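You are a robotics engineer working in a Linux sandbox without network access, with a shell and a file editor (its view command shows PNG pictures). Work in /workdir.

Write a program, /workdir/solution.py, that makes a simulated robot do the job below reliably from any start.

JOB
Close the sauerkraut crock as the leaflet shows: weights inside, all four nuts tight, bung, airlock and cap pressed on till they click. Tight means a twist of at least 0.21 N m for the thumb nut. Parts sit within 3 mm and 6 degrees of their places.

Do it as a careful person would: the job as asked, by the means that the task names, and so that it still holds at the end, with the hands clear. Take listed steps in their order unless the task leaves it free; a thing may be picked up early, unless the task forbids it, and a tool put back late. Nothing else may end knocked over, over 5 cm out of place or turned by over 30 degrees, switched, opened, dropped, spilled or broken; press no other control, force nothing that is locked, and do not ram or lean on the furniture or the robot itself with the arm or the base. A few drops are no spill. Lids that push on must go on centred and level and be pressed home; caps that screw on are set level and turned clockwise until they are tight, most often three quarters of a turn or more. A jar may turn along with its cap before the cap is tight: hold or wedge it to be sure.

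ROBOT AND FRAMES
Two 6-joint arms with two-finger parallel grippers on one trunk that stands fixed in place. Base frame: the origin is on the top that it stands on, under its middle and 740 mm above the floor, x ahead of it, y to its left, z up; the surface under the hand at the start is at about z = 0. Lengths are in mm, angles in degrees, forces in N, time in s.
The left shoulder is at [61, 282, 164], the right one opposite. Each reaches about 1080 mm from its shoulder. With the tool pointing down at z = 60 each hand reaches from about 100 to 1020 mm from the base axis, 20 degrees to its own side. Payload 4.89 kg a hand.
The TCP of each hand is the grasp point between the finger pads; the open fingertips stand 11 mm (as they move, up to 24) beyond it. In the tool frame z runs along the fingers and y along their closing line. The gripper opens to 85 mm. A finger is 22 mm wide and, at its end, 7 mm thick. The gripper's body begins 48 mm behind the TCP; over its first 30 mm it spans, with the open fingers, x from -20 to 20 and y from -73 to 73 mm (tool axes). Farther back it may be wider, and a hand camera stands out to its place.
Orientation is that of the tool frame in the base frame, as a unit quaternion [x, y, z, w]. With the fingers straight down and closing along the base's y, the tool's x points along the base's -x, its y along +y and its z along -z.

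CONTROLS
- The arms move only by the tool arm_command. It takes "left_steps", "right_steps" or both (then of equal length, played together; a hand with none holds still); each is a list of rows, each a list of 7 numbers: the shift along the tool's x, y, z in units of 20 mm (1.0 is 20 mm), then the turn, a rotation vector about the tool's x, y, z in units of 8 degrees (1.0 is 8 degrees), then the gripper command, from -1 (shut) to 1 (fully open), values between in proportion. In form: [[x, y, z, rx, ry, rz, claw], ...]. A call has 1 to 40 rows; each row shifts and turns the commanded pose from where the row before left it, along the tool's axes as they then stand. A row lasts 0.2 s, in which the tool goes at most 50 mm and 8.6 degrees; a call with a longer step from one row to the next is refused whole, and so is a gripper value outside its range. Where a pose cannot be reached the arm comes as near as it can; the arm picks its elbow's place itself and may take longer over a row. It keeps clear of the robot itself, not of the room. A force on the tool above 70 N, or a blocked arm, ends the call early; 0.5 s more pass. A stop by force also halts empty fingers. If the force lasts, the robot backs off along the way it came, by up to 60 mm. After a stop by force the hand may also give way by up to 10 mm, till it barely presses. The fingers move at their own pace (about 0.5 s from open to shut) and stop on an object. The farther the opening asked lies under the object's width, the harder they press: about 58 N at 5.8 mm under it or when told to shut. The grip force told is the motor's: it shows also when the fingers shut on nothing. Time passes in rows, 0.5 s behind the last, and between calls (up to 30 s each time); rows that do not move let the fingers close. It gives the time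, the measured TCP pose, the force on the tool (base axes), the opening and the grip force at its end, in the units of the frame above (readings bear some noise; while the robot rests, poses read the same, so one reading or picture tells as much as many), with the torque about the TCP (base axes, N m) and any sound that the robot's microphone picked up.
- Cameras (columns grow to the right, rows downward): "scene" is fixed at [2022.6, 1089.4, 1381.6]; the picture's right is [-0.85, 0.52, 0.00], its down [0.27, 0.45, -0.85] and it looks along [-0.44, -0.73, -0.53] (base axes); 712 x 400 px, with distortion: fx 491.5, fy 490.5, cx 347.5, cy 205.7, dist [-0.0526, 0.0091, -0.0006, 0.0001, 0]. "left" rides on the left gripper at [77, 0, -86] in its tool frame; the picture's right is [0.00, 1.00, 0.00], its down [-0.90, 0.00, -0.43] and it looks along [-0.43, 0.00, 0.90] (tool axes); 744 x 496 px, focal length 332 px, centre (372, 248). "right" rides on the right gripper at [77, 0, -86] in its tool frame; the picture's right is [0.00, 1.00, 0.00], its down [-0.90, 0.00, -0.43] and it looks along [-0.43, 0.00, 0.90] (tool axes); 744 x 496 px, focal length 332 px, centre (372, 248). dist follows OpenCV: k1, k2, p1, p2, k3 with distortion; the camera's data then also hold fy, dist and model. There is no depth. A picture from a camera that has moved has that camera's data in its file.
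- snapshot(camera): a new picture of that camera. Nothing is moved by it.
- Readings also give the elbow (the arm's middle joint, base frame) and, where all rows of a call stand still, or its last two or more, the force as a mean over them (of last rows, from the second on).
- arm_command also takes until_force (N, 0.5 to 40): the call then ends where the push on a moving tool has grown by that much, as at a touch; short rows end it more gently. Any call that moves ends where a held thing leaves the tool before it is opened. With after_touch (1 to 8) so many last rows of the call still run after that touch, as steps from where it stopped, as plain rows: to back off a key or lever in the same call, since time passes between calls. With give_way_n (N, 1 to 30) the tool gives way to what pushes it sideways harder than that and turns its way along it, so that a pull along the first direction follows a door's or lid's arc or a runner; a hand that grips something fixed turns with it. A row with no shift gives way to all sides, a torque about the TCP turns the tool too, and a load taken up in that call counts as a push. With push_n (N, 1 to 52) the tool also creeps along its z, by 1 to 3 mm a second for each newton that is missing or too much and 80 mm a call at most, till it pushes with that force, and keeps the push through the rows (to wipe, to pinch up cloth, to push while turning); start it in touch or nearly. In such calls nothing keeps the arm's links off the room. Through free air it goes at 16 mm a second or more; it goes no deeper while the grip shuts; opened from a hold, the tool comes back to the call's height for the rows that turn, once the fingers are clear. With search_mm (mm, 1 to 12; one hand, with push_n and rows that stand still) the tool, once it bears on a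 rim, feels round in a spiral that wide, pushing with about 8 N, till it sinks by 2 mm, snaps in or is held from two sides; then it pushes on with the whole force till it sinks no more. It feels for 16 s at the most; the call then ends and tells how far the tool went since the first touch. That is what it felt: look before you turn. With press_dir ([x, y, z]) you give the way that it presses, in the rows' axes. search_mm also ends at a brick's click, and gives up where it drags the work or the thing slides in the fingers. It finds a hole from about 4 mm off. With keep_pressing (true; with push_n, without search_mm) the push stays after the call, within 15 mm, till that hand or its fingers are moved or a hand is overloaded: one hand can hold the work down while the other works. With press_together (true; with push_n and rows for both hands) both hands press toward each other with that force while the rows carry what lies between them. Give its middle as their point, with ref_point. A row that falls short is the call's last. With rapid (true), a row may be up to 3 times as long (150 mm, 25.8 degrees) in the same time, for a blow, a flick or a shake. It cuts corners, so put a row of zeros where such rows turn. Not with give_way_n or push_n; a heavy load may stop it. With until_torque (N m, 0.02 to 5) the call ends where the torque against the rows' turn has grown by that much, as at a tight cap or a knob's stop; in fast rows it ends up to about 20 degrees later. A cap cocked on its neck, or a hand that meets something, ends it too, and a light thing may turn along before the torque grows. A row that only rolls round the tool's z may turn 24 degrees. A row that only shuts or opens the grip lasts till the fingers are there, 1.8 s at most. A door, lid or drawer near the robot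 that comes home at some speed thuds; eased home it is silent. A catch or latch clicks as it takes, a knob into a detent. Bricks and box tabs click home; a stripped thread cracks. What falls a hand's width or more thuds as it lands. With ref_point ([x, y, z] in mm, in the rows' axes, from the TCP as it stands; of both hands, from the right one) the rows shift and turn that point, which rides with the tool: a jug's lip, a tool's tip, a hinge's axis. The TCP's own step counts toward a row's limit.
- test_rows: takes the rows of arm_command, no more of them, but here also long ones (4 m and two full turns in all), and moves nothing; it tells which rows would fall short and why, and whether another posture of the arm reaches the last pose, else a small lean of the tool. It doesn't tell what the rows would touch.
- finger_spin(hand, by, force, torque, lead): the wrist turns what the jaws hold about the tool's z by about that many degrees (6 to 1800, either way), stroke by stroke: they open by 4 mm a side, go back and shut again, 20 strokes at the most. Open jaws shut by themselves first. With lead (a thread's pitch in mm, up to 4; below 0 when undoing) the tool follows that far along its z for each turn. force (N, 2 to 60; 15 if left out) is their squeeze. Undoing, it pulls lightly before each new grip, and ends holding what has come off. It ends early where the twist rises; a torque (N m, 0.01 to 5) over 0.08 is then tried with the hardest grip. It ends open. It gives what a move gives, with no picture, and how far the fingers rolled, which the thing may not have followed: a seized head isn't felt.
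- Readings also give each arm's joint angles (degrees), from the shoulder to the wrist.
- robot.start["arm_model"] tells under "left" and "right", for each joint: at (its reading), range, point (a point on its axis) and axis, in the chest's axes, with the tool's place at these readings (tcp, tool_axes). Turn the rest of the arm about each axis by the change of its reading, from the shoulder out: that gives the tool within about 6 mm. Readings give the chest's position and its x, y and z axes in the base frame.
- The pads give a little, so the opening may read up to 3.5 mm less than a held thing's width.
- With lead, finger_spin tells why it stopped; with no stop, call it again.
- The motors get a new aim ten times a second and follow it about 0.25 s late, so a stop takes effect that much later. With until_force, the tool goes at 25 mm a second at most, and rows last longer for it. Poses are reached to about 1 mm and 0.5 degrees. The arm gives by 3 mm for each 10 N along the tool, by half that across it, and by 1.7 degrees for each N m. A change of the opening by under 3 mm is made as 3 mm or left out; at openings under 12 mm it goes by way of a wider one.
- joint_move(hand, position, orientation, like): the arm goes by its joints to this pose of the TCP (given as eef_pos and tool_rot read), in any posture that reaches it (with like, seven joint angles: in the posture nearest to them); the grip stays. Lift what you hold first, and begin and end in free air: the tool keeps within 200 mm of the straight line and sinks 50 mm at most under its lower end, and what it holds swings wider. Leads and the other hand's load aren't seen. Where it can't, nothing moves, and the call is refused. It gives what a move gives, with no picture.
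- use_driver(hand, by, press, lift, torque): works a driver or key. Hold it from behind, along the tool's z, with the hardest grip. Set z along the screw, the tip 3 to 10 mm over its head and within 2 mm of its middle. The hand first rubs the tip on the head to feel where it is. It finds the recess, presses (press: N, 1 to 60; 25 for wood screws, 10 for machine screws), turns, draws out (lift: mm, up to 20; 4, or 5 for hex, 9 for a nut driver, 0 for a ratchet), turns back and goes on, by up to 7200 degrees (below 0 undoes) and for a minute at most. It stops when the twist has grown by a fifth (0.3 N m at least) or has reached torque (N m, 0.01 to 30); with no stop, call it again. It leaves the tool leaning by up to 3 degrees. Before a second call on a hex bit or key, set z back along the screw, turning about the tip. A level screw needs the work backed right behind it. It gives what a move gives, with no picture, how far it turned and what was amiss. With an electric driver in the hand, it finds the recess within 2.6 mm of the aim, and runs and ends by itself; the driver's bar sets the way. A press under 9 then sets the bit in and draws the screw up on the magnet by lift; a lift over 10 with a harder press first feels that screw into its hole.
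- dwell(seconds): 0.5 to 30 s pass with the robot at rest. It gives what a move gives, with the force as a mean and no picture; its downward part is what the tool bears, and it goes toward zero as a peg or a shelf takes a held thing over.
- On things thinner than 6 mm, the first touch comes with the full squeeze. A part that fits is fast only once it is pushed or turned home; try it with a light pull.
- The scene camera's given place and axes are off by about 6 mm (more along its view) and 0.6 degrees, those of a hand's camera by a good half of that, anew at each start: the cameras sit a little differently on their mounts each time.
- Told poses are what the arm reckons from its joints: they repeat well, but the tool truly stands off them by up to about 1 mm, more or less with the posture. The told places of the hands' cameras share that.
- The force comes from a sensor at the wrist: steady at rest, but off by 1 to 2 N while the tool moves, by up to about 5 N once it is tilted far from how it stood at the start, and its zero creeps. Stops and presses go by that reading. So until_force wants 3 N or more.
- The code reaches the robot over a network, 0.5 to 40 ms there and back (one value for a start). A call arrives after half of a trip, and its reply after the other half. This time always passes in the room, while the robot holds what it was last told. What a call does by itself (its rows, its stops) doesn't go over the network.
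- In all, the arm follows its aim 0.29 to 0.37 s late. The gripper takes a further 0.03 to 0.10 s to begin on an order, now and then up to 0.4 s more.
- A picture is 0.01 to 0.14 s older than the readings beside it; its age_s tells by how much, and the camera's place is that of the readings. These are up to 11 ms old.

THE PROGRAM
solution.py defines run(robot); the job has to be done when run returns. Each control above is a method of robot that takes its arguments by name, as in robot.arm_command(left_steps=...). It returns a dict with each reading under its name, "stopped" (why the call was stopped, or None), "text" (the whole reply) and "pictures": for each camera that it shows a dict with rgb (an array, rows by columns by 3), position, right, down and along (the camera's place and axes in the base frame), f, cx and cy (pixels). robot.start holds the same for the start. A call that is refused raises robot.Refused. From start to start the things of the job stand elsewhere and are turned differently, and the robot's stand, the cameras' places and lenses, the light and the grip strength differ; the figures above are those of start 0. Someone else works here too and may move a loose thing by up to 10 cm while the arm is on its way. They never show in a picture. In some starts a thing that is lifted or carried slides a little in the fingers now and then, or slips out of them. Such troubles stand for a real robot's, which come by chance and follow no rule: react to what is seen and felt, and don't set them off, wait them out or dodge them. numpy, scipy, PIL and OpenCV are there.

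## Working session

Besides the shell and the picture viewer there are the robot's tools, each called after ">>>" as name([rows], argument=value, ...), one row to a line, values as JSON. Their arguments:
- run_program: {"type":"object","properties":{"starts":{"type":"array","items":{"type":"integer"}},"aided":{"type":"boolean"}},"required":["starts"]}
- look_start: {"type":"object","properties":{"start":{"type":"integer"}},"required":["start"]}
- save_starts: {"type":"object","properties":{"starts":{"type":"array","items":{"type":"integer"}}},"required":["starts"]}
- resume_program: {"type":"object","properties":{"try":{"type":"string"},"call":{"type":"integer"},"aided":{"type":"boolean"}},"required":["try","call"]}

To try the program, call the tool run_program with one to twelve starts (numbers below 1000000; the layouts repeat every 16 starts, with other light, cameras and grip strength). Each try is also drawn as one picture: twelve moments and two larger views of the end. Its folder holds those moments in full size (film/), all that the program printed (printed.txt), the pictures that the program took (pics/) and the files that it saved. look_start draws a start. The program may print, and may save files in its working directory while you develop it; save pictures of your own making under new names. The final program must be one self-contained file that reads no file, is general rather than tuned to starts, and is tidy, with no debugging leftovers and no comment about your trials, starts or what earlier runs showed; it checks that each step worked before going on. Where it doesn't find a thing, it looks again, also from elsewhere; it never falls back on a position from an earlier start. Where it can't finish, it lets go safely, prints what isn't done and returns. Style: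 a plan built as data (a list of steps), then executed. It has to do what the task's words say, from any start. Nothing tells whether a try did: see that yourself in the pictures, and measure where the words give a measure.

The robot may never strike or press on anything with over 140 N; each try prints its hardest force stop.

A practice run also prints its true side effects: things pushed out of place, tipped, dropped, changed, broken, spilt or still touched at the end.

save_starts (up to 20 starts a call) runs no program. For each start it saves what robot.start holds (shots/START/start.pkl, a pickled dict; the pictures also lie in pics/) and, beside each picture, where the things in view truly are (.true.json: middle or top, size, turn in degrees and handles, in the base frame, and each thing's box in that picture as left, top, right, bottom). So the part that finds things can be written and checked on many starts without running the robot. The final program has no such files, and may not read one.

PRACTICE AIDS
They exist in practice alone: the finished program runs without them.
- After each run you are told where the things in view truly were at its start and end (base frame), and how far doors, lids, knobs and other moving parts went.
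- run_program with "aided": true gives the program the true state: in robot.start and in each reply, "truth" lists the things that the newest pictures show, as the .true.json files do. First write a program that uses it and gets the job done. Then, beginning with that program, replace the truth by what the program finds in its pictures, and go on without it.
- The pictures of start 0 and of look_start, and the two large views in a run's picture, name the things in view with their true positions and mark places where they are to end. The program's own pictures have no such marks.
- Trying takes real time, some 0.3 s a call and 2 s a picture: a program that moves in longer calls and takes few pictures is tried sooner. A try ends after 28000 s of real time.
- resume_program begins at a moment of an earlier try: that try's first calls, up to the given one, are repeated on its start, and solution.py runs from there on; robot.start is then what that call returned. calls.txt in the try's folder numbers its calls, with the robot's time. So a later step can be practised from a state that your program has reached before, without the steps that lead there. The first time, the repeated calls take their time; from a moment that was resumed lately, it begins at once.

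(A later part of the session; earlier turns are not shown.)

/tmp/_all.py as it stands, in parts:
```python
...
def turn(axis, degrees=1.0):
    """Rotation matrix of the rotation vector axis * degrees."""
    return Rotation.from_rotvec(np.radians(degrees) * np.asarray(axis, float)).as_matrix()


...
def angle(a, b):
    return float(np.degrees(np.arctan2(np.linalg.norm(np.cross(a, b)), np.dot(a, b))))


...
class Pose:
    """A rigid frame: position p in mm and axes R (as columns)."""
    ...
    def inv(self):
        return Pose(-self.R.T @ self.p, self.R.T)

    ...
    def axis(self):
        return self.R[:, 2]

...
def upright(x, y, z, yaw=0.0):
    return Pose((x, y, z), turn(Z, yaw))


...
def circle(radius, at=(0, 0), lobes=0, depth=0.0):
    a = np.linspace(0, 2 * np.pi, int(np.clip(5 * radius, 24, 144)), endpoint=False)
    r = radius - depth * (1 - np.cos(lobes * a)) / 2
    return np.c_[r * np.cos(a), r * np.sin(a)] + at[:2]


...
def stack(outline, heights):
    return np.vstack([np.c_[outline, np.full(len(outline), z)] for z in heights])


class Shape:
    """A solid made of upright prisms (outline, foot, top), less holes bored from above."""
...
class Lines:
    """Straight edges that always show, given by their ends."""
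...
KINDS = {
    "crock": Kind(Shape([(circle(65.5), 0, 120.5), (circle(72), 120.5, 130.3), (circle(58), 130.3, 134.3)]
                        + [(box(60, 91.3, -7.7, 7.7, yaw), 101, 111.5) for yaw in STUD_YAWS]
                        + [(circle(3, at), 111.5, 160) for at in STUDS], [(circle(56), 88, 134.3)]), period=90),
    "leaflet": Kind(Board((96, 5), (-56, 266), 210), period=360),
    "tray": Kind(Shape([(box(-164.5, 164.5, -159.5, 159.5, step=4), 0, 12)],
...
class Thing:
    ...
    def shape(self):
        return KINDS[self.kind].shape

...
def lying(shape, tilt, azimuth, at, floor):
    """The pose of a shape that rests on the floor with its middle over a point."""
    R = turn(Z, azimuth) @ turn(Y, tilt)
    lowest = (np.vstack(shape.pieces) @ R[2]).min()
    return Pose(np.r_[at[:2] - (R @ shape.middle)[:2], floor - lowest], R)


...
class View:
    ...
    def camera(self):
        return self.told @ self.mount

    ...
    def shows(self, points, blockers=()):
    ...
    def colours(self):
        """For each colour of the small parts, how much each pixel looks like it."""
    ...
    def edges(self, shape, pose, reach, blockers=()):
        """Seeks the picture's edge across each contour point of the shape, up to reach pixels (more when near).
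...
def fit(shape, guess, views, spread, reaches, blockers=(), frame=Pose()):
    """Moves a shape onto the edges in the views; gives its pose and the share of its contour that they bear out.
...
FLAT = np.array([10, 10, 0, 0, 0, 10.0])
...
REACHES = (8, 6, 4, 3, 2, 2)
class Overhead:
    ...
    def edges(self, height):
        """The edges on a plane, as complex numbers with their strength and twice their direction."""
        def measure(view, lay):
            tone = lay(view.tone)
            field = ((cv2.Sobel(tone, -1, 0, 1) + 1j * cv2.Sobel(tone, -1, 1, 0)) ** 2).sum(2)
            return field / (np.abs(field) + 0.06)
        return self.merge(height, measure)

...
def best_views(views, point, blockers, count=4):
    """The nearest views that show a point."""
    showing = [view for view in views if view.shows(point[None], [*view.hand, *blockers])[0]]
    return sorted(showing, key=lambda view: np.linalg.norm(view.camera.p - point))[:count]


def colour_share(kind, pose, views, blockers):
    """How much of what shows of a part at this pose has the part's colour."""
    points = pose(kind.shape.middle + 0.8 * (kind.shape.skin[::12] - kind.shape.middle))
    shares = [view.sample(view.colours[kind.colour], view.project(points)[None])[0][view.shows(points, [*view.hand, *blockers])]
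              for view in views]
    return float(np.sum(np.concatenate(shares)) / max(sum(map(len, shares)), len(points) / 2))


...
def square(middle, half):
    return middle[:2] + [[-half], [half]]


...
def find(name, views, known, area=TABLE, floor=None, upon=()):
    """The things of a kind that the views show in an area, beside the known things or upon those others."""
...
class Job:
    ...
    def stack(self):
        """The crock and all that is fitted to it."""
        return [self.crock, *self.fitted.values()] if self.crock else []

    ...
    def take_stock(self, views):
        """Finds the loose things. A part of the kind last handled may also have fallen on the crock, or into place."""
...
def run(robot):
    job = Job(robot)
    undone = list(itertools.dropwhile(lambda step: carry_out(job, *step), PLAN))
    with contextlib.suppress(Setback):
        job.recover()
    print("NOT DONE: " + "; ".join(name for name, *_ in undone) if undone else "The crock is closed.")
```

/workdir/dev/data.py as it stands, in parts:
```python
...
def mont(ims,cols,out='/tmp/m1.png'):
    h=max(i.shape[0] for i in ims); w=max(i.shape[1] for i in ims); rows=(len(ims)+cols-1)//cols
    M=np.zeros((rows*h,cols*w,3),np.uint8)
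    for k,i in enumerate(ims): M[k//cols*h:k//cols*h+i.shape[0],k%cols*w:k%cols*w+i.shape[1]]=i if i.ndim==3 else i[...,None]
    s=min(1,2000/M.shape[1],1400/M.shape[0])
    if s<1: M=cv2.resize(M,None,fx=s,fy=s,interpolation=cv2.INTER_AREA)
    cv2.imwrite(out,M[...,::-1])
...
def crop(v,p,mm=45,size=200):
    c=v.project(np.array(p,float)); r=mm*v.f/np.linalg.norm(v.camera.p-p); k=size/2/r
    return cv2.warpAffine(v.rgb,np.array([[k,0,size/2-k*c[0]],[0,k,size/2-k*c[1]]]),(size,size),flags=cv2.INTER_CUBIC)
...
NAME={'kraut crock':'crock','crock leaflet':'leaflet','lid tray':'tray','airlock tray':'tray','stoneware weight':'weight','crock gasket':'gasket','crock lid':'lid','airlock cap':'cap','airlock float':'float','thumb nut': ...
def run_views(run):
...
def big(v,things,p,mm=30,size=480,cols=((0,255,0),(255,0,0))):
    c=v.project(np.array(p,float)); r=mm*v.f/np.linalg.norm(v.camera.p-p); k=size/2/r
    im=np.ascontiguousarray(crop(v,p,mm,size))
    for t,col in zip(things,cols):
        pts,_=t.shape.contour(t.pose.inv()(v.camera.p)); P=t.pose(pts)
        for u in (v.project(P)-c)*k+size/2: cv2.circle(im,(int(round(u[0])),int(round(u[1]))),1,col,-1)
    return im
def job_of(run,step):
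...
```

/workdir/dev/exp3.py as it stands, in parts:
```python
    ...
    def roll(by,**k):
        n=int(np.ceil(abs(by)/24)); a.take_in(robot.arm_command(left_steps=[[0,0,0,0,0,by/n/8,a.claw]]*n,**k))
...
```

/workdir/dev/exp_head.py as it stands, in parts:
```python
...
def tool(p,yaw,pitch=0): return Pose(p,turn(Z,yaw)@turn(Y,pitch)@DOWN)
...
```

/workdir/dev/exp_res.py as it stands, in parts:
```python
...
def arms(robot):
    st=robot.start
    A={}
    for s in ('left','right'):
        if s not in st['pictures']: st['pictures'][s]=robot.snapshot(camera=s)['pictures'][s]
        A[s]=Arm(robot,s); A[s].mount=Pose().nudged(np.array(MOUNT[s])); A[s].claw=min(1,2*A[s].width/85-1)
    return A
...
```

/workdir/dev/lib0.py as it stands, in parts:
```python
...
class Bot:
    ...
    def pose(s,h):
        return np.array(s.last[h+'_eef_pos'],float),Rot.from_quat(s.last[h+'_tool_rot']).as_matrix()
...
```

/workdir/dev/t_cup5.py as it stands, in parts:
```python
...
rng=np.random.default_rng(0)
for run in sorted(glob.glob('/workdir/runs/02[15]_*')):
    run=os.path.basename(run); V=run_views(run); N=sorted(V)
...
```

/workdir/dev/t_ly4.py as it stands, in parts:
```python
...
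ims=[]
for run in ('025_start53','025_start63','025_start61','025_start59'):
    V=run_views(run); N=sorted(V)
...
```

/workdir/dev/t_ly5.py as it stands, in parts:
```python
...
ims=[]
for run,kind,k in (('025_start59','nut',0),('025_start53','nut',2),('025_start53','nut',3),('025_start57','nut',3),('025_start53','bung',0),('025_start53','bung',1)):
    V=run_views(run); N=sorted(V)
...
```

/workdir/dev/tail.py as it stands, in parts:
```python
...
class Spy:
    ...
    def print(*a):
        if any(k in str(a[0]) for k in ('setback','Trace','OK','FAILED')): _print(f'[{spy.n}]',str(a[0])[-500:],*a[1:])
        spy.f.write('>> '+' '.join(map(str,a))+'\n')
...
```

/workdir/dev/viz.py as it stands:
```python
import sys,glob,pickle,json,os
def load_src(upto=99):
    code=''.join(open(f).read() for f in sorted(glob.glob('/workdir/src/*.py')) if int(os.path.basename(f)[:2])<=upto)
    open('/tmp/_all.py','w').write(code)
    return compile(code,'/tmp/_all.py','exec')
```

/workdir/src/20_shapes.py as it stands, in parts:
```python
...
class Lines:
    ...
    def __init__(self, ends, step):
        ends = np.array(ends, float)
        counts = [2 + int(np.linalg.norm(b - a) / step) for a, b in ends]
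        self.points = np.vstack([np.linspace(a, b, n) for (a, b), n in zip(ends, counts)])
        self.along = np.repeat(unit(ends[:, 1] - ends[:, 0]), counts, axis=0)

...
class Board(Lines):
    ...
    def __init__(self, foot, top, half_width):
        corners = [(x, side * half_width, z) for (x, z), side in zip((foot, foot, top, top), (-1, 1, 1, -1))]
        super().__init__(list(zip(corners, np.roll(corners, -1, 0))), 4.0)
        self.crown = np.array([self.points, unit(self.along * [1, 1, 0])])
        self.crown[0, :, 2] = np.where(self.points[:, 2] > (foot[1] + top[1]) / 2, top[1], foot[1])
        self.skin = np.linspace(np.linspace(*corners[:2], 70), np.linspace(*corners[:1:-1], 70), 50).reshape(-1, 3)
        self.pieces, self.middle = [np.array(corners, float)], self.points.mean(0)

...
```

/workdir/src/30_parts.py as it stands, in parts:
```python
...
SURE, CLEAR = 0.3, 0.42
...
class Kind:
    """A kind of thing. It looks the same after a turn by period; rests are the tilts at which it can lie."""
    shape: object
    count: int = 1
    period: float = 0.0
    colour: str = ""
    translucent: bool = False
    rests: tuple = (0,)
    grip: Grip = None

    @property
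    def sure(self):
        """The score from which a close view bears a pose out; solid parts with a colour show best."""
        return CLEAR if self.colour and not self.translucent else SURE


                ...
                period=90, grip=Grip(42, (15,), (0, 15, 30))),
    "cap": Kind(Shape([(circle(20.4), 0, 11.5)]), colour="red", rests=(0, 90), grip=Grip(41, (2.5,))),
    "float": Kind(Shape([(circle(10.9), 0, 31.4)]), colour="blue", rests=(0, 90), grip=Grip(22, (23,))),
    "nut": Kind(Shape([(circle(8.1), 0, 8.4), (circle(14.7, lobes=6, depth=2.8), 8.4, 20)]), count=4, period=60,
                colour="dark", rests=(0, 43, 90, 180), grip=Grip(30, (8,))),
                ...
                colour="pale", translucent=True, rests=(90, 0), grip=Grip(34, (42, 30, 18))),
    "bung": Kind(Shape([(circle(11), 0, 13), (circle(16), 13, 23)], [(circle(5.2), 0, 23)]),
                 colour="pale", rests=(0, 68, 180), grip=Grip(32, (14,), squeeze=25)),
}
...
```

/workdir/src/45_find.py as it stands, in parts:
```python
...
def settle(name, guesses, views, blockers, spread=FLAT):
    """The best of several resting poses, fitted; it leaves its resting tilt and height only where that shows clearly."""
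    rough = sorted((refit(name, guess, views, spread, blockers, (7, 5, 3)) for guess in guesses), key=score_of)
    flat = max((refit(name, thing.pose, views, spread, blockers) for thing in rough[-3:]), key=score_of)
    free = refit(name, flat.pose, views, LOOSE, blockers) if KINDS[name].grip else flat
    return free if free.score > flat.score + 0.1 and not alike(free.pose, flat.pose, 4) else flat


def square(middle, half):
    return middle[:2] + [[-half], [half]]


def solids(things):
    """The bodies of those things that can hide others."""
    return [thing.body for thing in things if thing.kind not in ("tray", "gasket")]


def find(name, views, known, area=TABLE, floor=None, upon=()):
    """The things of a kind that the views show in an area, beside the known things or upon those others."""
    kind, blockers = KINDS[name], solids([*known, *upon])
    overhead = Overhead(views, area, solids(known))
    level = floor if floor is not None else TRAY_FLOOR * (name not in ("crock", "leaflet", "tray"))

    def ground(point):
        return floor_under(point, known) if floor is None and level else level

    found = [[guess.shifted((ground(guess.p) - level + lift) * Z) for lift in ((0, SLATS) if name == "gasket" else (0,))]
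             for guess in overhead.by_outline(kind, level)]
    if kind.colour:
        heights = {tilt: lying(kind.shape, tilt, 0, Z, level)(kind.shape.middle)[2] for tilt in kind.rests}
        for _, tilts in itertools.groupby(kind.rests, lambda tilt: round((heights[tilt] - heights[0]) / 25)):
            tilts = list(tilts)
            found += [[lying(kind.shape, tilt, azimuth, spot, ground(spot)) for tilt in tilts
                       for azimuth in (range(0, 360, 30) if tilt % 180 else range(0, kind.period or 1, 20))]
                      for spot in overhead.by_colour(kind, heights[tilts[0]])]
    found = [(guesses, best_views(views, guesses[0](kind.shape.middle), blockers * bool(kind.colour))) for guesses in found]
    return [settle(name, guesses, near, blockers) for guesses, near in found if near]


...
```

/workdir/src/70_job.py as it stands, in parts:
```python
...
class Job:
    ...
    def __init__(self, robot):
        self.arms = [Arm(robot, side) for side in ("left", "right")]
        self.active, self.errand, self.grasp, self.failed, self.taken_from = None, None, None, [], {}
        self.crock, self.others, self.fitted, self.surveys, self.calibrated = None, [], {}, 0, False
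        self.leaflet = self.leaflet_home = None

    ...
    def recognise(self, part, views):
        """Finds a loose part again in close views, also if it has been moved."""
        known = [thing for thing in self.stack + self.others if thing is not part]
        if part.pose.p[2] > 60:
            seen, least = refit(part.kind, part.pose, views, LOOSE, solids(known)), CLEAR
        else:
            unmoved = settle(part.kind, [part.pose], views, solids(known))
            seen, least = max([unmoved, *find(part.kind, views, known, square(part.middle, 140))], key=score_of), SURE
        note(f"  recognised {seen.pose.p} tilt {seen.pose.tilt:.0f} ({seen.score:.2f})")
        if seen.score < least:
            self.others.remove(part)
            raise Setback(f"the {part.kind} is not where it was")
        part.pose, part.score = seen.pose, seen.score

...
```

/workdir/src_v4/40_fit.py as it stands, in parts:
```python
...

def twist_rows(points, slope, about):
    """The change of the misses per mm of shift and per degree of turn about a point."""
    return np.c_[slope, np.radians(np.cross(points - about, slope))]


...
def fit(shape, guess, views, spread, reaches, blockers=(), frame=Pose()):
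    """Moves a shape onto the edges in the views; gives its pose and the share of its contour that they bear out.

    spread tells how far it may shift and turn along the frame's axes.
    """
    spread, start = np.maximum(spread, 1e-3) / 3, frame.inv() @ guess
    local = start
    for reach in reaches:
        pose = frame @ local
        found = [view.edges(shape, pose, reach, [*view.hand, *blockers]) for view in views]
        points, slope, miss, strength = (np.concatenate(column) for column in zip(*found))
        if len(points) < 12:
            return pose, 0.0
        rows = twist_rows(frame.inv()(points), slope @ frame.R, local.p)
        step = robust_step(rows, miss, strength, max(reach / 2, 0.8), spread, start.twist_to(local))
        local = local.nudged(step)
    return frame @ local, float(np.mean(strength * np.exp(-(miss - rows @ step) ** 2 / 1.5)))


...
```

View /tmp/m1.png

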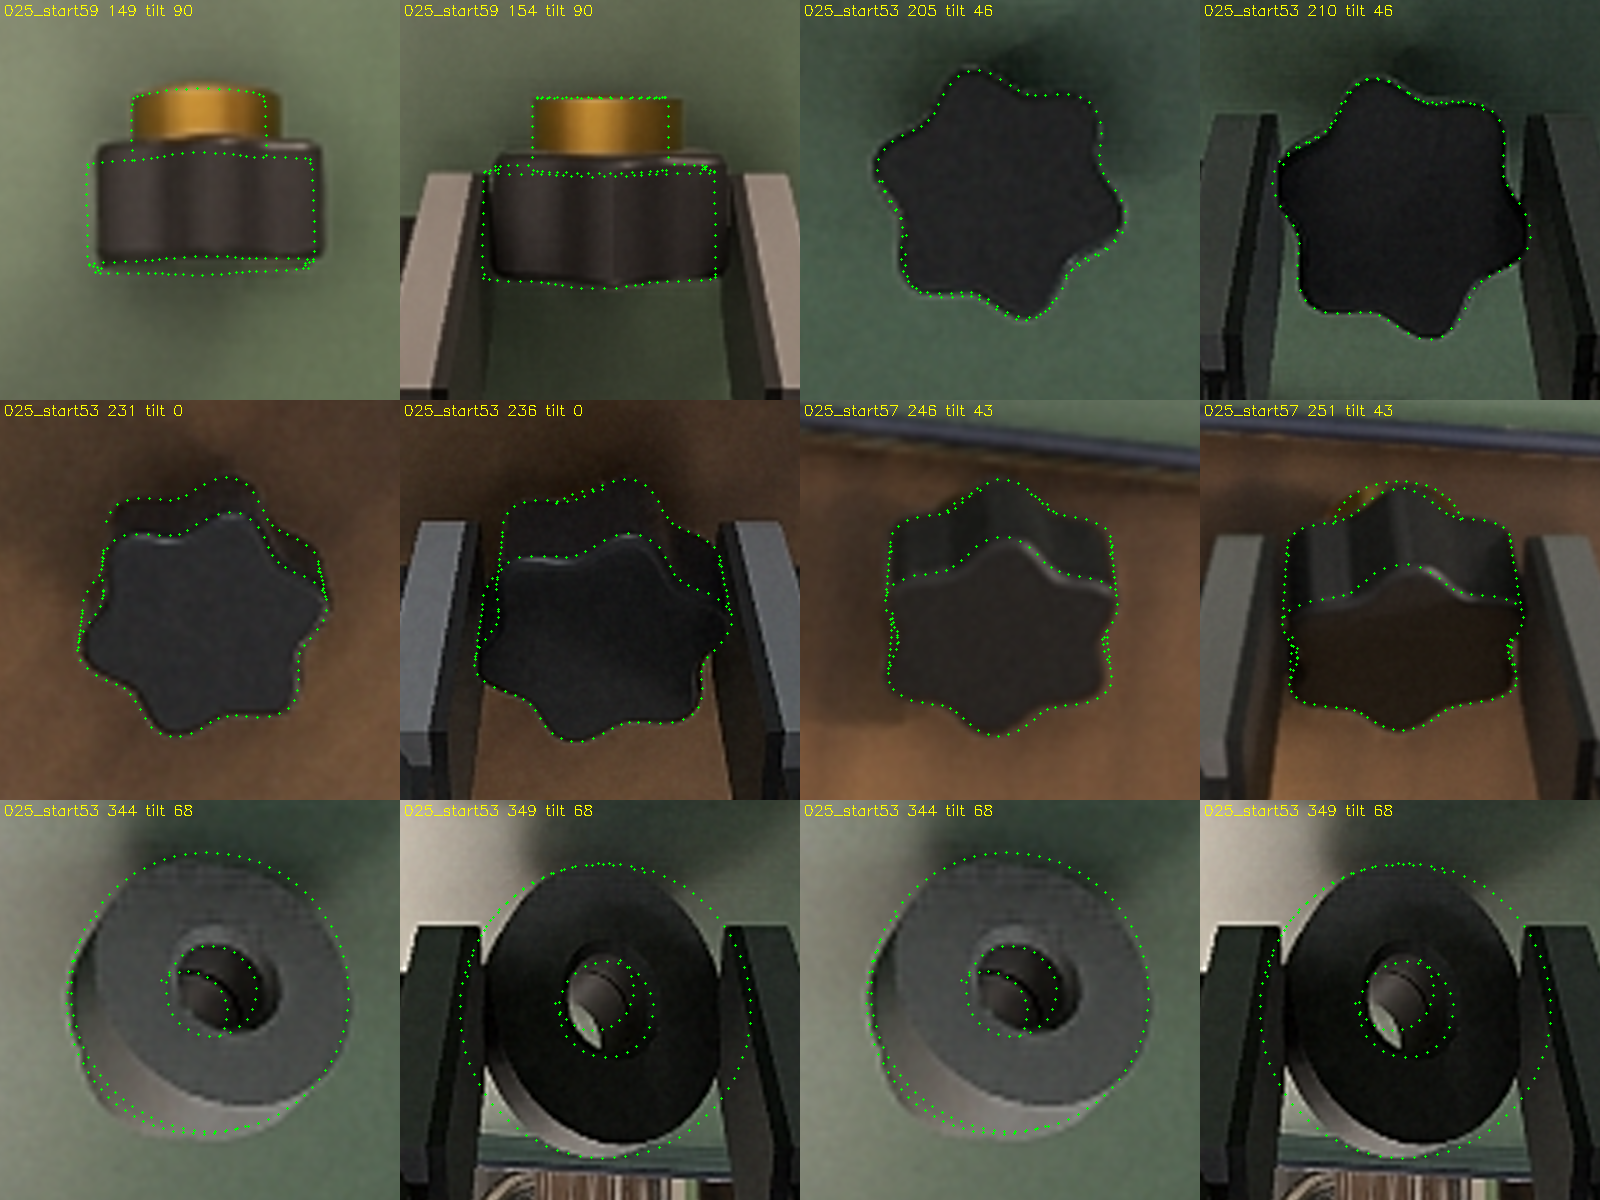

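```bash
cd /workdir; export OMP_NUM_THREADS=1; cat > dev/t_dims2.py <<'EOF'
from data import *
def nut(r=9,h=6.3,R=14.7,d=2.8): return Shape([(circle(r),0,h),(circle(R,lobes=6,depth=d),h,20)])
def bung(r0=10.2,r1=11.2,h=13,R=16,hole=5.2):
    return Shape([(circle(r0),0,h/2),(circle(r1),h/2,h),(circle(R),h,23)],[(circle(hole),0,23)]) if r0!=r1 else Shape([(circle(r0),0,h),(circle(R),h,23)],[(circle(hole),0,23)])
def case(run,calls,kind,tilt,at,floor=4):
    V=run_views(run); views=[V[n]() for n in calls]; sh=nut() if kind=='nut' else bung(11,11)
    G=[lying(sh,tilt,az,np.array(at+(0,),float),floor)@upright(0,0,0,y) for az in (range(0,360,20) if tilt%180 else (0,)) for y in ((0,20,40) if kind=='nut' else (0,))]
    p,s=max((fit(sh,g,views,FLAT,REACHES) for g in G),key=lambda a:a[1]); p,s=fit(sh,p,views,np.array([3,3,2,3,3,30.]),REACHES); return views,p,f'{run[-2:]}/{tilt}'
def pre(run,kind,k):
    V=run_views(run); N=sorted(V); n1=[n for a,n in zip(N,N[1:]) if V[n].held==kind and V[a].held!=kind][k]; i=N.index(n1); h=V[n1](); hold=h.held.pose.inv()@h.tool
    p=V[N[i-1]]().tool@hold.inv(); return [V[N[i-3]](),V[N[i-2]]()],p,f'{run[-2:]}/{p.tilt:.0f}'
S=np.array([3,3,2,3,3,30.])
C=[case('025_start61',(265,267),'nut',180,(511,255)),case('025_start61',(107,255),'nut',180,(511,255)),pre('025_start59','nut',-4),pre('025_start53','nut',-2),pre('025_start57','nut',-1)]+[pre(f'025_start{s}','nut',-3) for s in (48,50,54,63)]
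print([c[2] for c in C])
for kw in [dict(r=8.1,h=8.4),dict(),dict(h=5.8),dict(h=7),dict(h=7.6),dict(r=8.6),dict(r=9.4),dict(R=15,d=3),dict(R=14.4)]:
    sh=nut(**kw); s=[fit(sh,p,v,S,REACHES)[1] for v,p,_ in C]; print(kw,np.round(s,2).tolist(),round(np.mean(s),3))
C=[case('025_start53',(255,257),'bung',180,(540,291)),case('025_start53',(291,293),'bung',180,(540,291)),case('025_start53',(308,310),'bung',90,(541,297)),case('025_start53',(338,340),'bung',90,(541,297)),case('025_start53',(342,344),'bung',90,(541,297))]+[pre(f'025_start{s}','bung',-1) for s in (48,50,54,63)]
print([c[2] for c in C])
for kw in [dict(r0=11,r1=11),dict(r0=10.5,r1=10.5),dict(r0=10,r1=10),dict(r0=11.5,r1=11.5),dict(),dict(r0=10.5,r1=11.7),dict(r0=11,r1=11,h=13.8),dict(r0=11,r1=11,h=12.3),dict(r0=11,r1=11,hole=5.6),dict(r0=11,r1=11,hole=6.3)]:
    sh=bung(**kw); s=[fit(sh,p,v,S,REACHES)[1] for v,p,_ in C]; print(kw,np.round(s,2).tolist(),round(np.mean(s),3))
print('pale',[round(colour_share(KINDS['bung'],p,v,[]),2) for v,p,_ in C])
EOF
cd dev; python3 t_dims2.py
```

```text
['61/180', '61/180', '59/90', '53/46', '57/43', '48/0', '50/0', '54/0', '63/0']
{'r': 8.1, 'h': 8.4} [0.72, 0.7, 0.66, 0.82, 0.73, 0.75, 0.82, 0.81, 0.77] 0.754
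{} [0.84, 0.83, 0.83, 0.79, 0.66, 0.73, 0.79, 0.79, 0.76] 0.781
{'h': 5.8} [0.84, 0.81, 0.84, 0.78, 0.64, 0.73, 0.78, 0.78, 0.76] 0.772
{'h': 7} [0.84, 0.83, 0.77, 0.8, 0.69, 0.74, 0.8, 0.8, 0.77] 0.782
{'h': 7.6} [0.83, 0.81, 0.73, 0.81, 0.71, 0.74, 0.81, 0.81, 0.77] 0.779
{'r': 8.6} [0.79, 0.76, 0.83, 0.79, 0.67, 0.73, 0.79, 0.79, 0.76] 0.768
{'r': 9.4} [0.82, 0.79, 0.81, 0.79, 0.64, 0.73, 0.79, 0.79, 0.76] 0.768
{'R': 15, 'd': 3} [0.82, 0.79, 0.84, 0.72, 0.59, 0.7, 0.75, 0.74, 0.72] 0.743
{'R': 14.4} [0.81, 0.83, 0.8, 0.82, 0.69, 0.69, 0.78, 0.76, 0.73] 0.766
['53/180', '53/180', '53/90', '53/90', '53/90', '48/0', '50/0', '54/0', '63/0']
{'r0': 11, 'r1': 11} [0.52, 0.54, 0.76, 0.63, 0.63, 0.84, 0.85, 0.79, 0.79] 0.706
{'r0': 10.5, 'r1': 10.5} [0.55, 0.58, 0.77, 0.64, 0.65, 0.84, 0.86, 0.79, 0.79] 0.719
{'r0': 10, 'r1': 10} [0.5, 0.56, 0.76, 0.64, 0.64, 0.84, 0.86, 0.79, 0.79] 0.709
{'r0': 11.5, 'r1': 11.5} [0.45, 0.51, 0.74, 0.59, 0.6, 0.84, 0.86, 0.79, 0.78] 0.686
{} [0.53, 0.49, 0.72, 0.58, 0.6, 0.84, 0.86, 0.79, 0.79] 0.689
{'r0': 10.5, 'r1': 11.7} [0.54, 0.53, 0.73, 0.59, 0.61, 0.84, 0.86, 0.79, 0.79] 0.698
{'r0': 11, 'r1': 11, 'h': 13.8} [0.53, 0.53, 0.75, 0.61, 0.62, 0.84, 0.85, 0.79, 0.79] 0.701
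{'r0': 11, 'r1': 11, 'h': 12.3} [0.52, 0.51, 0.76, 0.62, 0.62, 0.84, 0.85, 0.78, 0.77] 0.696
{'r0': 11, 'r1': 11, 'hole': 5.6} [0.55, 0.56, 0.77, 0.62, 0.61, 0.79, 0.83, 0.75, 0.73] 0.69
{'r0': 11, 'r1': 11, 'hole': 6.3} [0.49, 0.53, 0.78, 0.65, 0.64, 0.69, 0.72, 0.64, 0.61] 0.64
pale [0.53, 0.6, 0.11, 0.54, 0.37, 0.75, 0.75, 0.67, 0.73]
```

```bash
cd /workdir; export OMP_NUM_THREADS=1; rm -rf src_v5; cp -r src src_v5; cat > dev/bench_all.py <<'EOF'
"""all surveys and recognitions of runs against the truth in the trace. env PATCH = code"""
import sys; sys.path.insert(0,'/workdir/dev')
from data import *
import re,ast,time
exec(os.environ.get('PATCH',''))
MODE=sys.argv[1]; ONLY=os.environ.get('ONLY','cap,float,nut,cup,bung').split(',')
def events(run):
    truth=[];snaps=[];step=0;pend=None;name=''
    for l in open(f'/workdir/runs/{run}/trace.txt'):
        m=re.match(r'==== step (\d+)',l)
        if m: step=int(m[1])
        if l.startswith('>> ') and l[3]!=' ': name=l
        m=re.match(r'\s+T (.*?) (\[.*?\]) yaw (\S+) tilt (\S+)',l)
        if m and m[1] in NAME: truth.append((NAME[m[1]],np.array(ast.literal_eval(m[2])),float(m[4]) if m[4]!='None' else 0))
        if pend and len(snaps)>=pend[0]+6 and not re.match(r'\s+T|\d+ snap',l):
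            yield 'survey',step,[snaps[pend[0]-3],snaps[pend[0]-1]]+snaps[pend[0]:pend[0]+6],list(truth),None; pend=None
        m=re.match(r'(\d+) snap (\w+)',l)
        if m: snaps.append(int(m[1]))
        if l.startswith('>>   leaflet') and 'leaflet' not in name: pend=[len(snaps)]
        if l.startswith('>>   recognised'):
            kind=next((k for k,w in (('weight','weight'),('gasket','gasket'),('cup','airlock cup'),('float','float'),('cap','cap'),('bung','bung'),('nut','nut'),('lid','lid')) if w in name),None)
            yield 'rec',step,snaps[-2:],list(truth),kind
def judge(t,truth):
    c=t.pose(t.shape.bounds.mean(0)); T=[x for x in truth if x[0]==t.kind]
    e,tilt=min(((np.linalg.norm(c-p)+1e-3*-i,ti) for i,(k,p,ti) in enumerate(T)),default=(99,0))
    return e,tilt,e>4.5 or abs(tilt-t.pose.tilt)>12
for run in sys.argv[2:]:
    V=run_views(run)
    for what,step,sn,truth,kind in events(run):
        if what!=MODE or any(n not in V for n in sn): continue
        job=job_of(run,max(step,1)); views=[V[n]() for n in sn]; t0=time.time()
        if what=='survey':
            for v in views[2:]: v.mount=job.arms[v.side=='right'].mount
            job.others=[t for t in job.others if t.kind=='leaflet' or t.kind not in ONLY and not KINDS[t.kind].colour]
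            job.take_stock(views); out=[]
            for t in job.others:
                if t.kind in ONLY:
                    e,tilt,bad=judge(t,truth)
                    if bad or t.score<0.45 or (tilt>5 and t.kind!='cup'): out.append(f'{"BAD "*int(bad)}{t.kind} e={e:.0f} tilt {t.pose.tilt:.0f}/{tilt:.0f} s={t.score:.2f}')
            miss=[k for k in ONLY if sum(t.kind==k for t in job.others+job.stack)<KINDS[k].count]
            print(run[4:],sn[0],f'{time.time()-t0:.0f}s',out,'MISSING '*bool(miss)+' '.join(miss),flush=True)
        elif kind in ONLY:
            at=views[1].tool(70*Z); parts=[t for t in job.others if t.kind==kind]
            if not parts: continue
            part=min(parts,key=lambda t:np.linalg.norm(t.middle-at)); known=[t for t in job.stack+job.others if t is not part]
            seen=max(find(kind,views,known,square(at,140)),key=lambda t:t.score-np.linalg.norm(t.middle-at)/1000,default=None)
            if seen is None: print(run[4:],sn[0],kind,'none'); continue
            e,tilt,bad=judge(seen,truth)
            if bad or seen.score<0.45 or (tilt>5 and kind!='cup'): print(run[4:],sn[0],f'{"BAD "*int(bad)}{kind} e={e:.0f} tilt {seen.pose.tilt:.0f}/{tilt:.0f} s={seen.score:.2f}',seen.pose.axis,flush=True)
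EOF
cd dev; (python3 bench_all.py survey 025_start{48,53,54,57} > /tmp/a1.txt 2>&1 &) ; python3 bench_all.py survey 025_start{61,63,50,59} > /tmp/a2.txt 2>&1; sleep 45; cat /tmp/a1.txt /tmp/a2.txt
```

```text
start48 4 27s [] 
start48 75 21s [] 
start48 161 20s ['float e=1 tilt 90/88 s=0.77'] 
start53 4 20s ['bung e=1 tilt 68/68 s=0.49'] 
start53 125 21s ['nut e=3 tilt 43/43 s=0.60', 'BAD bung e=6 tilt 68/180 s=0.37'] 
start53 269 12s ['BAD bung e=5 tilt 180/180 s=0.30'] 
start53 316 13s ['BAD bung e=3 tilt 68/90 s=0.33'] 
start53 391 9s [] 
start53 441 9s [] 
start54 4 23s [] 
start54 97 18s [] 
start57 4 22s ['nut e=1 tilt 43/43 s=0.57', 'cup e=1 tilt 90/90 s=0.41'] 
start57 108 23s ['nut e=1 tilt 43/43 s=0.62'] 
start61 4 23s [] 
start61 97 18s ['BAD nut e=7 tilt 2/180 s=0.54', 'BAD cup e=345 tilt 90/90 s=0.39'] 
start61 185 21s ['BAD nut e=280 tilt 90/0 s=0.39', 'BAD cup e=788 tilt 90/90 s=0.32'] 
start61 243 19s ['BAD nut e=6 tilt 0/180 s=0.33'] 
start63 4 24s [] 
start63 113 21s ['float e=2 tilt 90/89 s=0.73'] 
start63 362 3s ['float e=1 tilt 90/89 s=0.73'] 
start50 4 22s [] 
start50 97 20s [] 
start59 4 20s ['cup e=0 tilt 90/90 s=0.42'] 
start59 125 22s ['float e=2 tilt 90/89 s=0.63', 'nut e=1 tilt 90/90 s=0.55'] 
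```

```bash
cd /workdir; export OMP_NUM_THREADS=1; python3 - <<'EOF'
import re
def sub(f,a,b,n=1):
    s=open(f).read(); assert s.count(a)>=1,(f,a); open(f,'w').write(s.replace(a,b) if n==0 else s.replace(a,b,n))
P='src/30_parts.py'
sub(P,"(circle(8.1), 0, 8.4), (circle(14.7, lobes=6, depth=2.8), 8.4, 20)","(circle(9), 0, 6.7), (circle(14.7, lobes=6, depth=2.8), 6.7, 20)")
sub(P,"(circle(11), 0, 13), (circle(16), 13, 23)","(circle(10.6), 0, 13), (circle(16), 13, 23)")
sub(P,"rests=(0, 68, 180)","rests=(0, 68, 90, 180)")
EOF
cat > dev/t_mouth.py <<'EOF'
from data import *
def ring(r):
    c=stack(circle(r),[0]); return Lines(list(zip(c,np.roll(c,-1,0))),9)
sh=KINDS['float'].shape
for run,at,calls in (('025_start63',(589,199),range(340,396)),('025_start48',(623,291),range(160,183)),('025_start59',(553,455),range(125,146))):
    V=run_views(run); views={n:V[n]() for n in calls if n in V and not V[n].held}
    views={n:v for n,v in views.items() if v.shows(np.array([at+(15,)],float),v.hand)[0]}
    near=best_views(list(views.values()),np.array(at+(15,),float),[])
    p,s=max((fit(sh,lying(sh,90,az,np.array(at+(0,),float),4),near,FLAT,REACHES) for az in range(0,360,20)),key=lambda a:a[1])
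    for n,v in views.items():
        q,s=fit(sh,p,[v],FLAT*0.3,REACHES)
        for end in (q,q@Pose(31.4*Z,turn(X,180))):
            a=angle(-end.axis,v.camera.p-end.p)
            if a<88:
                out=[]
                for r in (7,7.5,8,8.5,9):
                    _,_,m,st=v.edges(ring(r),end,2,v.hand); out.append(round(float(np.mean(st*np.exp(-m**2/1.5))),2) if len(m) else None)
                print(run[-2:],n,'A' if end is q else 'B',f'd {np.linalg.norm(v.camera.p-end.p):.0f} angle {a:.0f}',out)
EOF
cd dev; python3 t_mouth.py
```

```text
63 342 A d 375 angle 85 [0.74, 0.72, 0.74, 0.72, 0.7]
63 344 A d 184 angle 82 [0.51, 0.53, 0.53, 0.53, 0.55]
63 346 B d 342 angle 78 [0.42, 0.5, 0.58, 0.67, 0.77]
63 348 B d 183 angle 67 [0.07, 0.07, 0.05, 0.05, 0.12]
63 350 A d 364 angle 86 [0.72, 0.7, 0.72, 0.71, 0.7]
63 352 A d 183 angle 82 [0.57, 0.56, 0.57, 0.6, 0.6]
63 354 B d 342 angle 78 [0.37, 0.44, 0.54, 0.65, 0.76]
63 356 B d 183 angle 66 [0.08, 0.06, 0.05, 0.05, 0.12]
63 362 B d 523 angle 87 [0.72, 0.71, 0.72, 0.73, 0.74]
63 367 A d 650 angle 54 [0.42, 0.54, 0.67, 0.77, 0.83]
63 370 A d 448 angle 75 [0.68, 0.7, 0.68, 0.69, 0.66]
63 377 A d 489 angle 68 [0.62, 0.67, 0.69, 0.68, 0.68]
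63 379 A d 505 angle 51 [0.69, 0.7, 0.67, 0.62, 0.56]
63 381 A d 520 angle 37 [0.56, 0.55, 0.54, 0.58, 0.7]
63 384 A d 364 angle 86 [0.72, 0.71, 0.73, 0.73, 0.72]
63 386 A d 184 angle 81 [0.58, 0.61, 0.62, 0.61, 0.59]
63 388 B d 343 angle 78 [0.36, 0.44, 0.53, 0.62, 0.72]
63 390 B d 183 angle 67 [0.03, 0.02, 0.02, 0.04, 0.13]
63 395 B d 123 angle 54 [0.06, 0.07, 0.08, 0.07, 0.09]
48 161 A d 536 angle 71 [0.54, 0.63, 0.7, 0.78, 0.84]
48 169 A d 430 angle 49 [0.04, 0.03, 0.06, 0.14, 0.28]
48 176 A d 474 angle 42 [0.04, 0.07, 0.14, 0.27, 0.45]
48 178 A d 484 angle 42 [0.05, 0.09, 0.19, 0.33, 0.5]
59 125 B d 562 angle 64 [0.58, 0.67, 0.76, 0.83, 0.88]
59 130 B d 842 angle 37 [0.44, 0.49, 0.53, 0.59, 0.66]
59 133 B d 524 angle 47 [0.35, 0.33, 0.4, 0.54, 0.7]
59 140 B d 559 angle 40 [0.41, 0.42, 0.42, 0.54, 0.67]
59 142 B d 551 angle 35 [0.39, 0.42, 0.5, 0.6, 0.72]
```

```bash
cd /workdir; export OMP_NUM_THREADS=1; cat > dev/ed.py <<'EOF'
def sub(f,a,b,n=1):
    f='/workdir/src/'+f; s=open(f).read(); assert s.count(a)==n,(f,a,s.count(a)); open(f,'w').write(s.replace(a,b))
EOF
cd dev; python3 - <<'EOF'
from ed import sub
P='30_parts.py'
sub(P,'''    """A kind of thing. It looks the same after a turn by period; rests are the tilts at which it can lie."""''',
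'''    """A kind of thing. It looks the same after a turn by period; rests are the tilts at which it can lie.

    A plain cylinder that is hollow underneath has a mouth of that radius.
    """''')
sub(P,"    grip: Grip = None\n","    mouth: float = 0.0\n    grip: Grip = None\n")
sub(P,'colour="red", rests=(0, 90),','colour="red", rests=(0, 90), mouth=17,')
sub(P,'colour="blue", rests=(0, 90),','colour="blue", rests=(0, 90), mouth=7.5,')
F='45_find.py'
sub(F,'''def square(middle, half):''','''def right_way_round(part, views):
    """The part, turned end for end if the views show its mouth on top, or none where it should be."""
    kind, (radius, _, height) = KINDS[part.kind], part.shape.bounds[1]

    def mouth_shows(pose):
        ring, support = stack(circle(kind.mouth), [0]), [np.full(6, SURE)]
        for view in views:
            ray = view.camera.p - pose.p
            wall_in_pixels = (radius - kind.mouth) * view.f * (ray @ -pose.axis) / (ray @ ray)
            if wall_in_pixels > 1.6:
                *_, miss, strength = view.edges(Lines(zip(ring, np.roll(ring, 1, 0)), 9), pose, 2, view.hand)
                support.append(borne_out(miss, strength))
        return np.concatenate(support).mean()

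    if kind.mouth:
        part.pose = max(part.pose, part.pose @ Pose(height * Z, turn(X, 180)), key=mouth_shows)
    return part


def square(middle, half):''')
sub(F,"return [settle(name, guesses, near, blockers) for guesses, near in found if near]","return [right_way_round(settle(name, guesses, near, blockers), views) for guesses, near in found if near]")
sub('20_shapes.py',"ends = np.array(ends, float)","ends = np.array(list(ends), float)")
sub('20_shapes.py',"super().__init__(list(zip(corners, np.roll(corners, -1, 0))), 4.0)","super().__init__(zip(corners, np.roll(corners, -1, 0)), 4.0)")
G='40_fit.py'
sub(G,'''def twist_rows(points''','''def borne_out(miss, strength):
    """How well each edge that was found bears its contour point out, from 0 to 1."""
    return strength * np.exp(-miss ** 2 / 1.5)


def twist_rows(points''')
sub(G,"float(np.mean(strength * np.exp(-(miss - rows @ step) ** 2 / 1.5)))","float(borne_out(miss - rows @ step, strength).mean())")
sub('70_job.py','''            unmoved = settle(part.kind, [part.pose], views, solids(known))
            seen, least = max([unmoved, *find(part.kind, views, known, square(part.middle, 140))], key=score_of), SURE
''','''            unmoved = right_way_round(settle(part.kind, [part.pose], views, solids(known)), views)
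            found = [unmoved, *find(part.kind, views, known, square(part.middle, 140))]
            seen, least = max(found, key=lambda thing: thing.score + 0.05 * (thing is unmoved)), SURE
''')
EOF
cat > t_mouth2.py <<'EOF'
from data import *
import re
for run in sorted(glob.glob('/workdir/runs/02[15]_*')):
    run=os.path.basename(run); V=run_views(run); N=sorted(V); job=job_of(run,1); out=run[-2:]
    sv=[V[n]() for i,n in enumerate(N[:10]) if i not in (0,2)]
    for v in sv[2:]: v.mount=job.arms[v.side=='right'].mount
    for kind in ('cap','float'):
        K=KINDS[kind]; R,_,H=K.shape.bounds[1]; ring=stack(circle(K.mouth),[0]); L=Lines(zip(ring,np.roll(ring,1,0)),9)
        def sup(pose,views):
            pose=pose@Pose(H*Z,turn(X,180)); o=[]
            for v in views:
                ray=v.camera.p-pose.p
                if (R-K.mouth)*v.f*(ray@-pose.axis)/(ray@ray)>1.6:
                    *_,m,s=v.edges(L,pose,2,v.hand)
                    if len(m): o.append(round(float(borne_out(m,s).mean()),2))
            return o
        t=[t for t in job.others if t.kind==kind]
        if t: out+=f' {kind} survey {sup(t[0].pose,sv)}'
        f=[n for a,n in zip(N,N[1:]) if V[n].held==kind and V[a].held!=kind]
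        if f:
            i=N.index(f[0]); h=V[f[0]](); p=V[N[i-1]]().tool@(h.held.pose.inv()@h.tool).inv(); vs=[V[N[i-3]](),V[N[i-2]]()]
            p=fit(K.shape,p,vs,FLAT,REACHES)[0]; out+=f' close {sup(p,vs)}'
    print(out)
EOF
python3 t_mouth2.py
```

```text
33 cap survey [0.17] close [0.01, 0.05] float survey [0.03, 0.02, 0.02] close [0.0, 0.04]
34 cap survey [0.21] close [0.0, 0.02] float survey [0.07, 0.07] close [0.01, 0.02]
35 cap survey [0.3] close [0.01, 0.03] float survey [0.18] close [0.0, 0.03]
36 cap survey [0.44] close [0.02, 0.05] float survey [0.22] close [0.02, 0.04]
38 cap survey [0.39] float survey [0.27]
39 cap survey [0.56] close [0.0, 0.03] float survey [0.16] close [0.01, 0.02]
40 cap survey [0.22] close [0.0, 0.04] float survey [0.18] close [0.01, 0.03]
42 cap survey [0.35] close [0.02, 0.03] float survey [0.27, 0.02] close [0.0, 0.02]
43 cap survey [0.11] close [0.01, 0.05] float survey [0.06] close [0.01, 0.04]
44 cap survey [0.32] close [0.05, 0.02] float survey [0.34, 0.01, 0.02] close [0.02, 0.02]
46 cap survey [0.24] close [0.0, 0.02] float survey [0.44] close [0.0, 0.02]
47 cap survey [0.15] float survey [0.08, 0.04, 0.02]
48 cap survey [0.15] close [0.0, 0.03] float survey [0.05] close [0.04, 0.07]
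50 cap survey [0.3] close [0.02, 0.06] float survey [0.4, 0.03] close [0.02, 0.04]
53 cap survey [0.33] close [0.01, 0.05] float survey [0.23] close [0.02, 0.04]
54 cap survey [0.24] close [0.0, 0.05] float survey [0.37] close [0.01, 0.03]
57 cap survey [0.35] close [0.01, 0.03] float survey [0.38, 0.03] close [0.0, 0.03]
59 cap survey [0.22] close [0.02, 0.02] float survey [0.08] close [0.03]
61 cap survey [0.35] close [0.01, 0.07] float survey [0.41] close [0.03, 0.06]
63 cap survey [0.39] close [0.02, 0.04] float survey [0.25, 0.03] close [0.07]
```

```bash
cd /workdir/dev; export OMP_NUM_THREADS=1; sed -i 's/\*_,m,s=v.edges(L,pose,2,v.hand)/*_,m,s=v.edges(L,fit(K.shape,pose,[v],FLAT\/3,(3,2,2))[0],2,v.hand)/; s/o.append(round(float(borne_out(m,s).mean()),2))/o.append((round(float((R-K.mouth)*v.f*(ray@-pose.axis)\/(ray@ray)),1),round(float(borne_out(m,s).mean()),2)))/; s/        if f:/        if 0:/' t_mouth2.py; python3 t_mouth2.py
```

```text
33 cap survey [(1.9, 0.11)] float survey [(2.2, 0.03), (2.0, 0.01), (2.3, 0.02)]
34 cap survey [(1.9, 0.12)] float survey [(2.2, 0.09), (1.7, 0.09)]
35 cap survey [(2.0, 0.07)] float survey [(2.1, 0.02)]
36 cap survey [(2.0, 0.37)] float survey [(2.1, 0.21)]
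38 cap survey [(2.0, 0.13)] float survey [(2.2, 0.24)]
39 cap survey [(1.7, 0.45)] float survey [(2.0, 0.15)]
40 cap survey [(2.0, 0.09)] float survey [(2.1, 0.05)]
42 cap survey [(2.0, 0.1)] float survey [(2.3, 0.01), (1.8, 0.0)]
43 cap survey [(1.8, 0.1)] float survey [(2.0, 0.02)]
44 cap survey [(1.9, 0.12)] float survey [(2.3, 0.03), (2.2, 0.01), (1.7, 0.0)]
46 cap survey [(2.0, 0.11)] float survey [(2.1, 0.04)]
47 cap survey [(2.0, 0.09)] float survey [(2.2, 0.03), (1.8, 0.03)]
48 cap survey [(1.9, 0.06)] float survey [(2.2, 0.0)]
50 cap survey [(1.9, 0.32)] float survey [(2.2, 0.02), (1.7, 0.03)]
53 cap survey [(1.8, 0.3)] float survey [(2.1, 0.39)]
54 cap survey [(2.0, 0.21)] float survey [(2.2, 0.04)]
57 cap survey [(1.9, 0.1)] float survey [(2.3, 0.0), (1.8, 0.01)]
59 cap survey [(1.8, 0.31)] float survey [(2.1, 0.1)]
61 cap survey [(2.0, 0.1)] float survey [(2.1, 0.05)]
63 cap survey [(2.0, 0.07)] float survey [(2.2, 0.22), (1.8, 0.01)]
```

```bash
cd /workdir/dev; export OMP_NUM_THREADS=1; python3 - <<'EOF'
from ed import sub
F='45_find.py'
s=open('/workdir/src/'+F).read(); a=s.index('    def mouth_shows(pose):'); b=s.index('    if kind.mouth:\n')
sub(F,s[a:b],'''    def mouth_shows(pose):
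        ring, evidence = stack(circle(kind.mouth), [0]), 0.1 * pose.axis[2]
        for view in views:
            ray = view.camera.p - pose.p
            wall_in_pixels = (radius - kind.mouth) * view.f * (ray @ -pose.axis) / (ray @ ray)
            *_, miss, strength = view.edges(Lines(zip(ring, np.roll(ring, 1, 0)), 9), pose, 2, view.hand)
            evidence += np.clip(wall_in_pixels - 1.4, 0, 1.5) * np.sum(borne_out(miss, strength) - SURE) / (2 * len(ring))
        return evidence

''')
EOF
cat > t_61.py <<'EOF'
from data import *
run='025_start61'; V=run_views(run); N=[n for n in sorted(V) if 95<=n<=116]; print(N)
job=job_of(run,4); views=[V[n]() for i,n in enumerate(N) if i not in (0,2)]
known=[t for t in job.stack+job.others if not KINDS[t.kind].colour]
for t in find('cup',views,known): print(t.pose(t.shape.bounds.mean(0)),round(t.pose.tilt),t.pose.axis,round(t.score,2))
true=[t for t in job.others if t.kind=='cup'][0]
near=best_views(views,true.middle,solids(known)); r=settle('cup',[true.pose],near,solids(known)); print('from truth',r.middle,r.score,fit(r.shape,r.pose,near,FLAT,REACHES)[1],colour_share(KINDS['cup'],r.pose,near,solids(known)))
ims=[]
for v in views:
    ims.append(big(v,[r],true.middle,70,300))
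for v in views:
    v.rgb=np.uint8(255*np.dstack([v.colours['pale']]*3)); ims.append(crop(v,true.middle,70,300))
mont(ims,8)
EOF
python3 t_61.py
```

```text
[95, 97, 100, 102, 105, 107, 109, 112, 114, 116]
[ 411.7 -386.    42. ] 0 [ 0. -0.  1.] 0.03
[ 656.6 -420.2   42. ] 0 [-0.  0.  1.] 0.02
[645.4 535.3  38. ] 0 [-0. -0.  1.] 0.0
[614.6 326.9  42. ] 0 [-0. -0.  1.] 0.02
[661.7 564.5  38. ] 0 [-0.  0.  1.] 0.0
[670.6 676.9  16.8] 90 [ 0.8 -0.5  0. ] 0.39
[300.  683.6  16.8] 90 [ 1. -0.  0.] 0.3
[ 765.3 -169.3   16.8] 90 [ 0.1  1.  -0. ] 0.24
[ 761.7 -101.3   16.8] 90 [0.2 1.  0. ] 0.16
[514.  674.9  16.8] 90 [-1.   0.3 -0. ] 0.23
[ 749.2 -469.1   38. ] 0 [-0. -0.  1.] 0.19
[639.4 588.   38. ] 0 [ 0. -0.  1.] 0.21
[ 749.4 -635.2   38. ] 0 [-0.  0.  1.] 0.26
[696.1 677.   38. ] 0 [ 0. -0.  1.] 0.33
[749.6 302.1  38. ] 0 [-0.  0.  1.] 0.17
from truth [524.7 361.2  20.8] 0.4847434595713261 0.4847998698252638 0.4469323754310608
```

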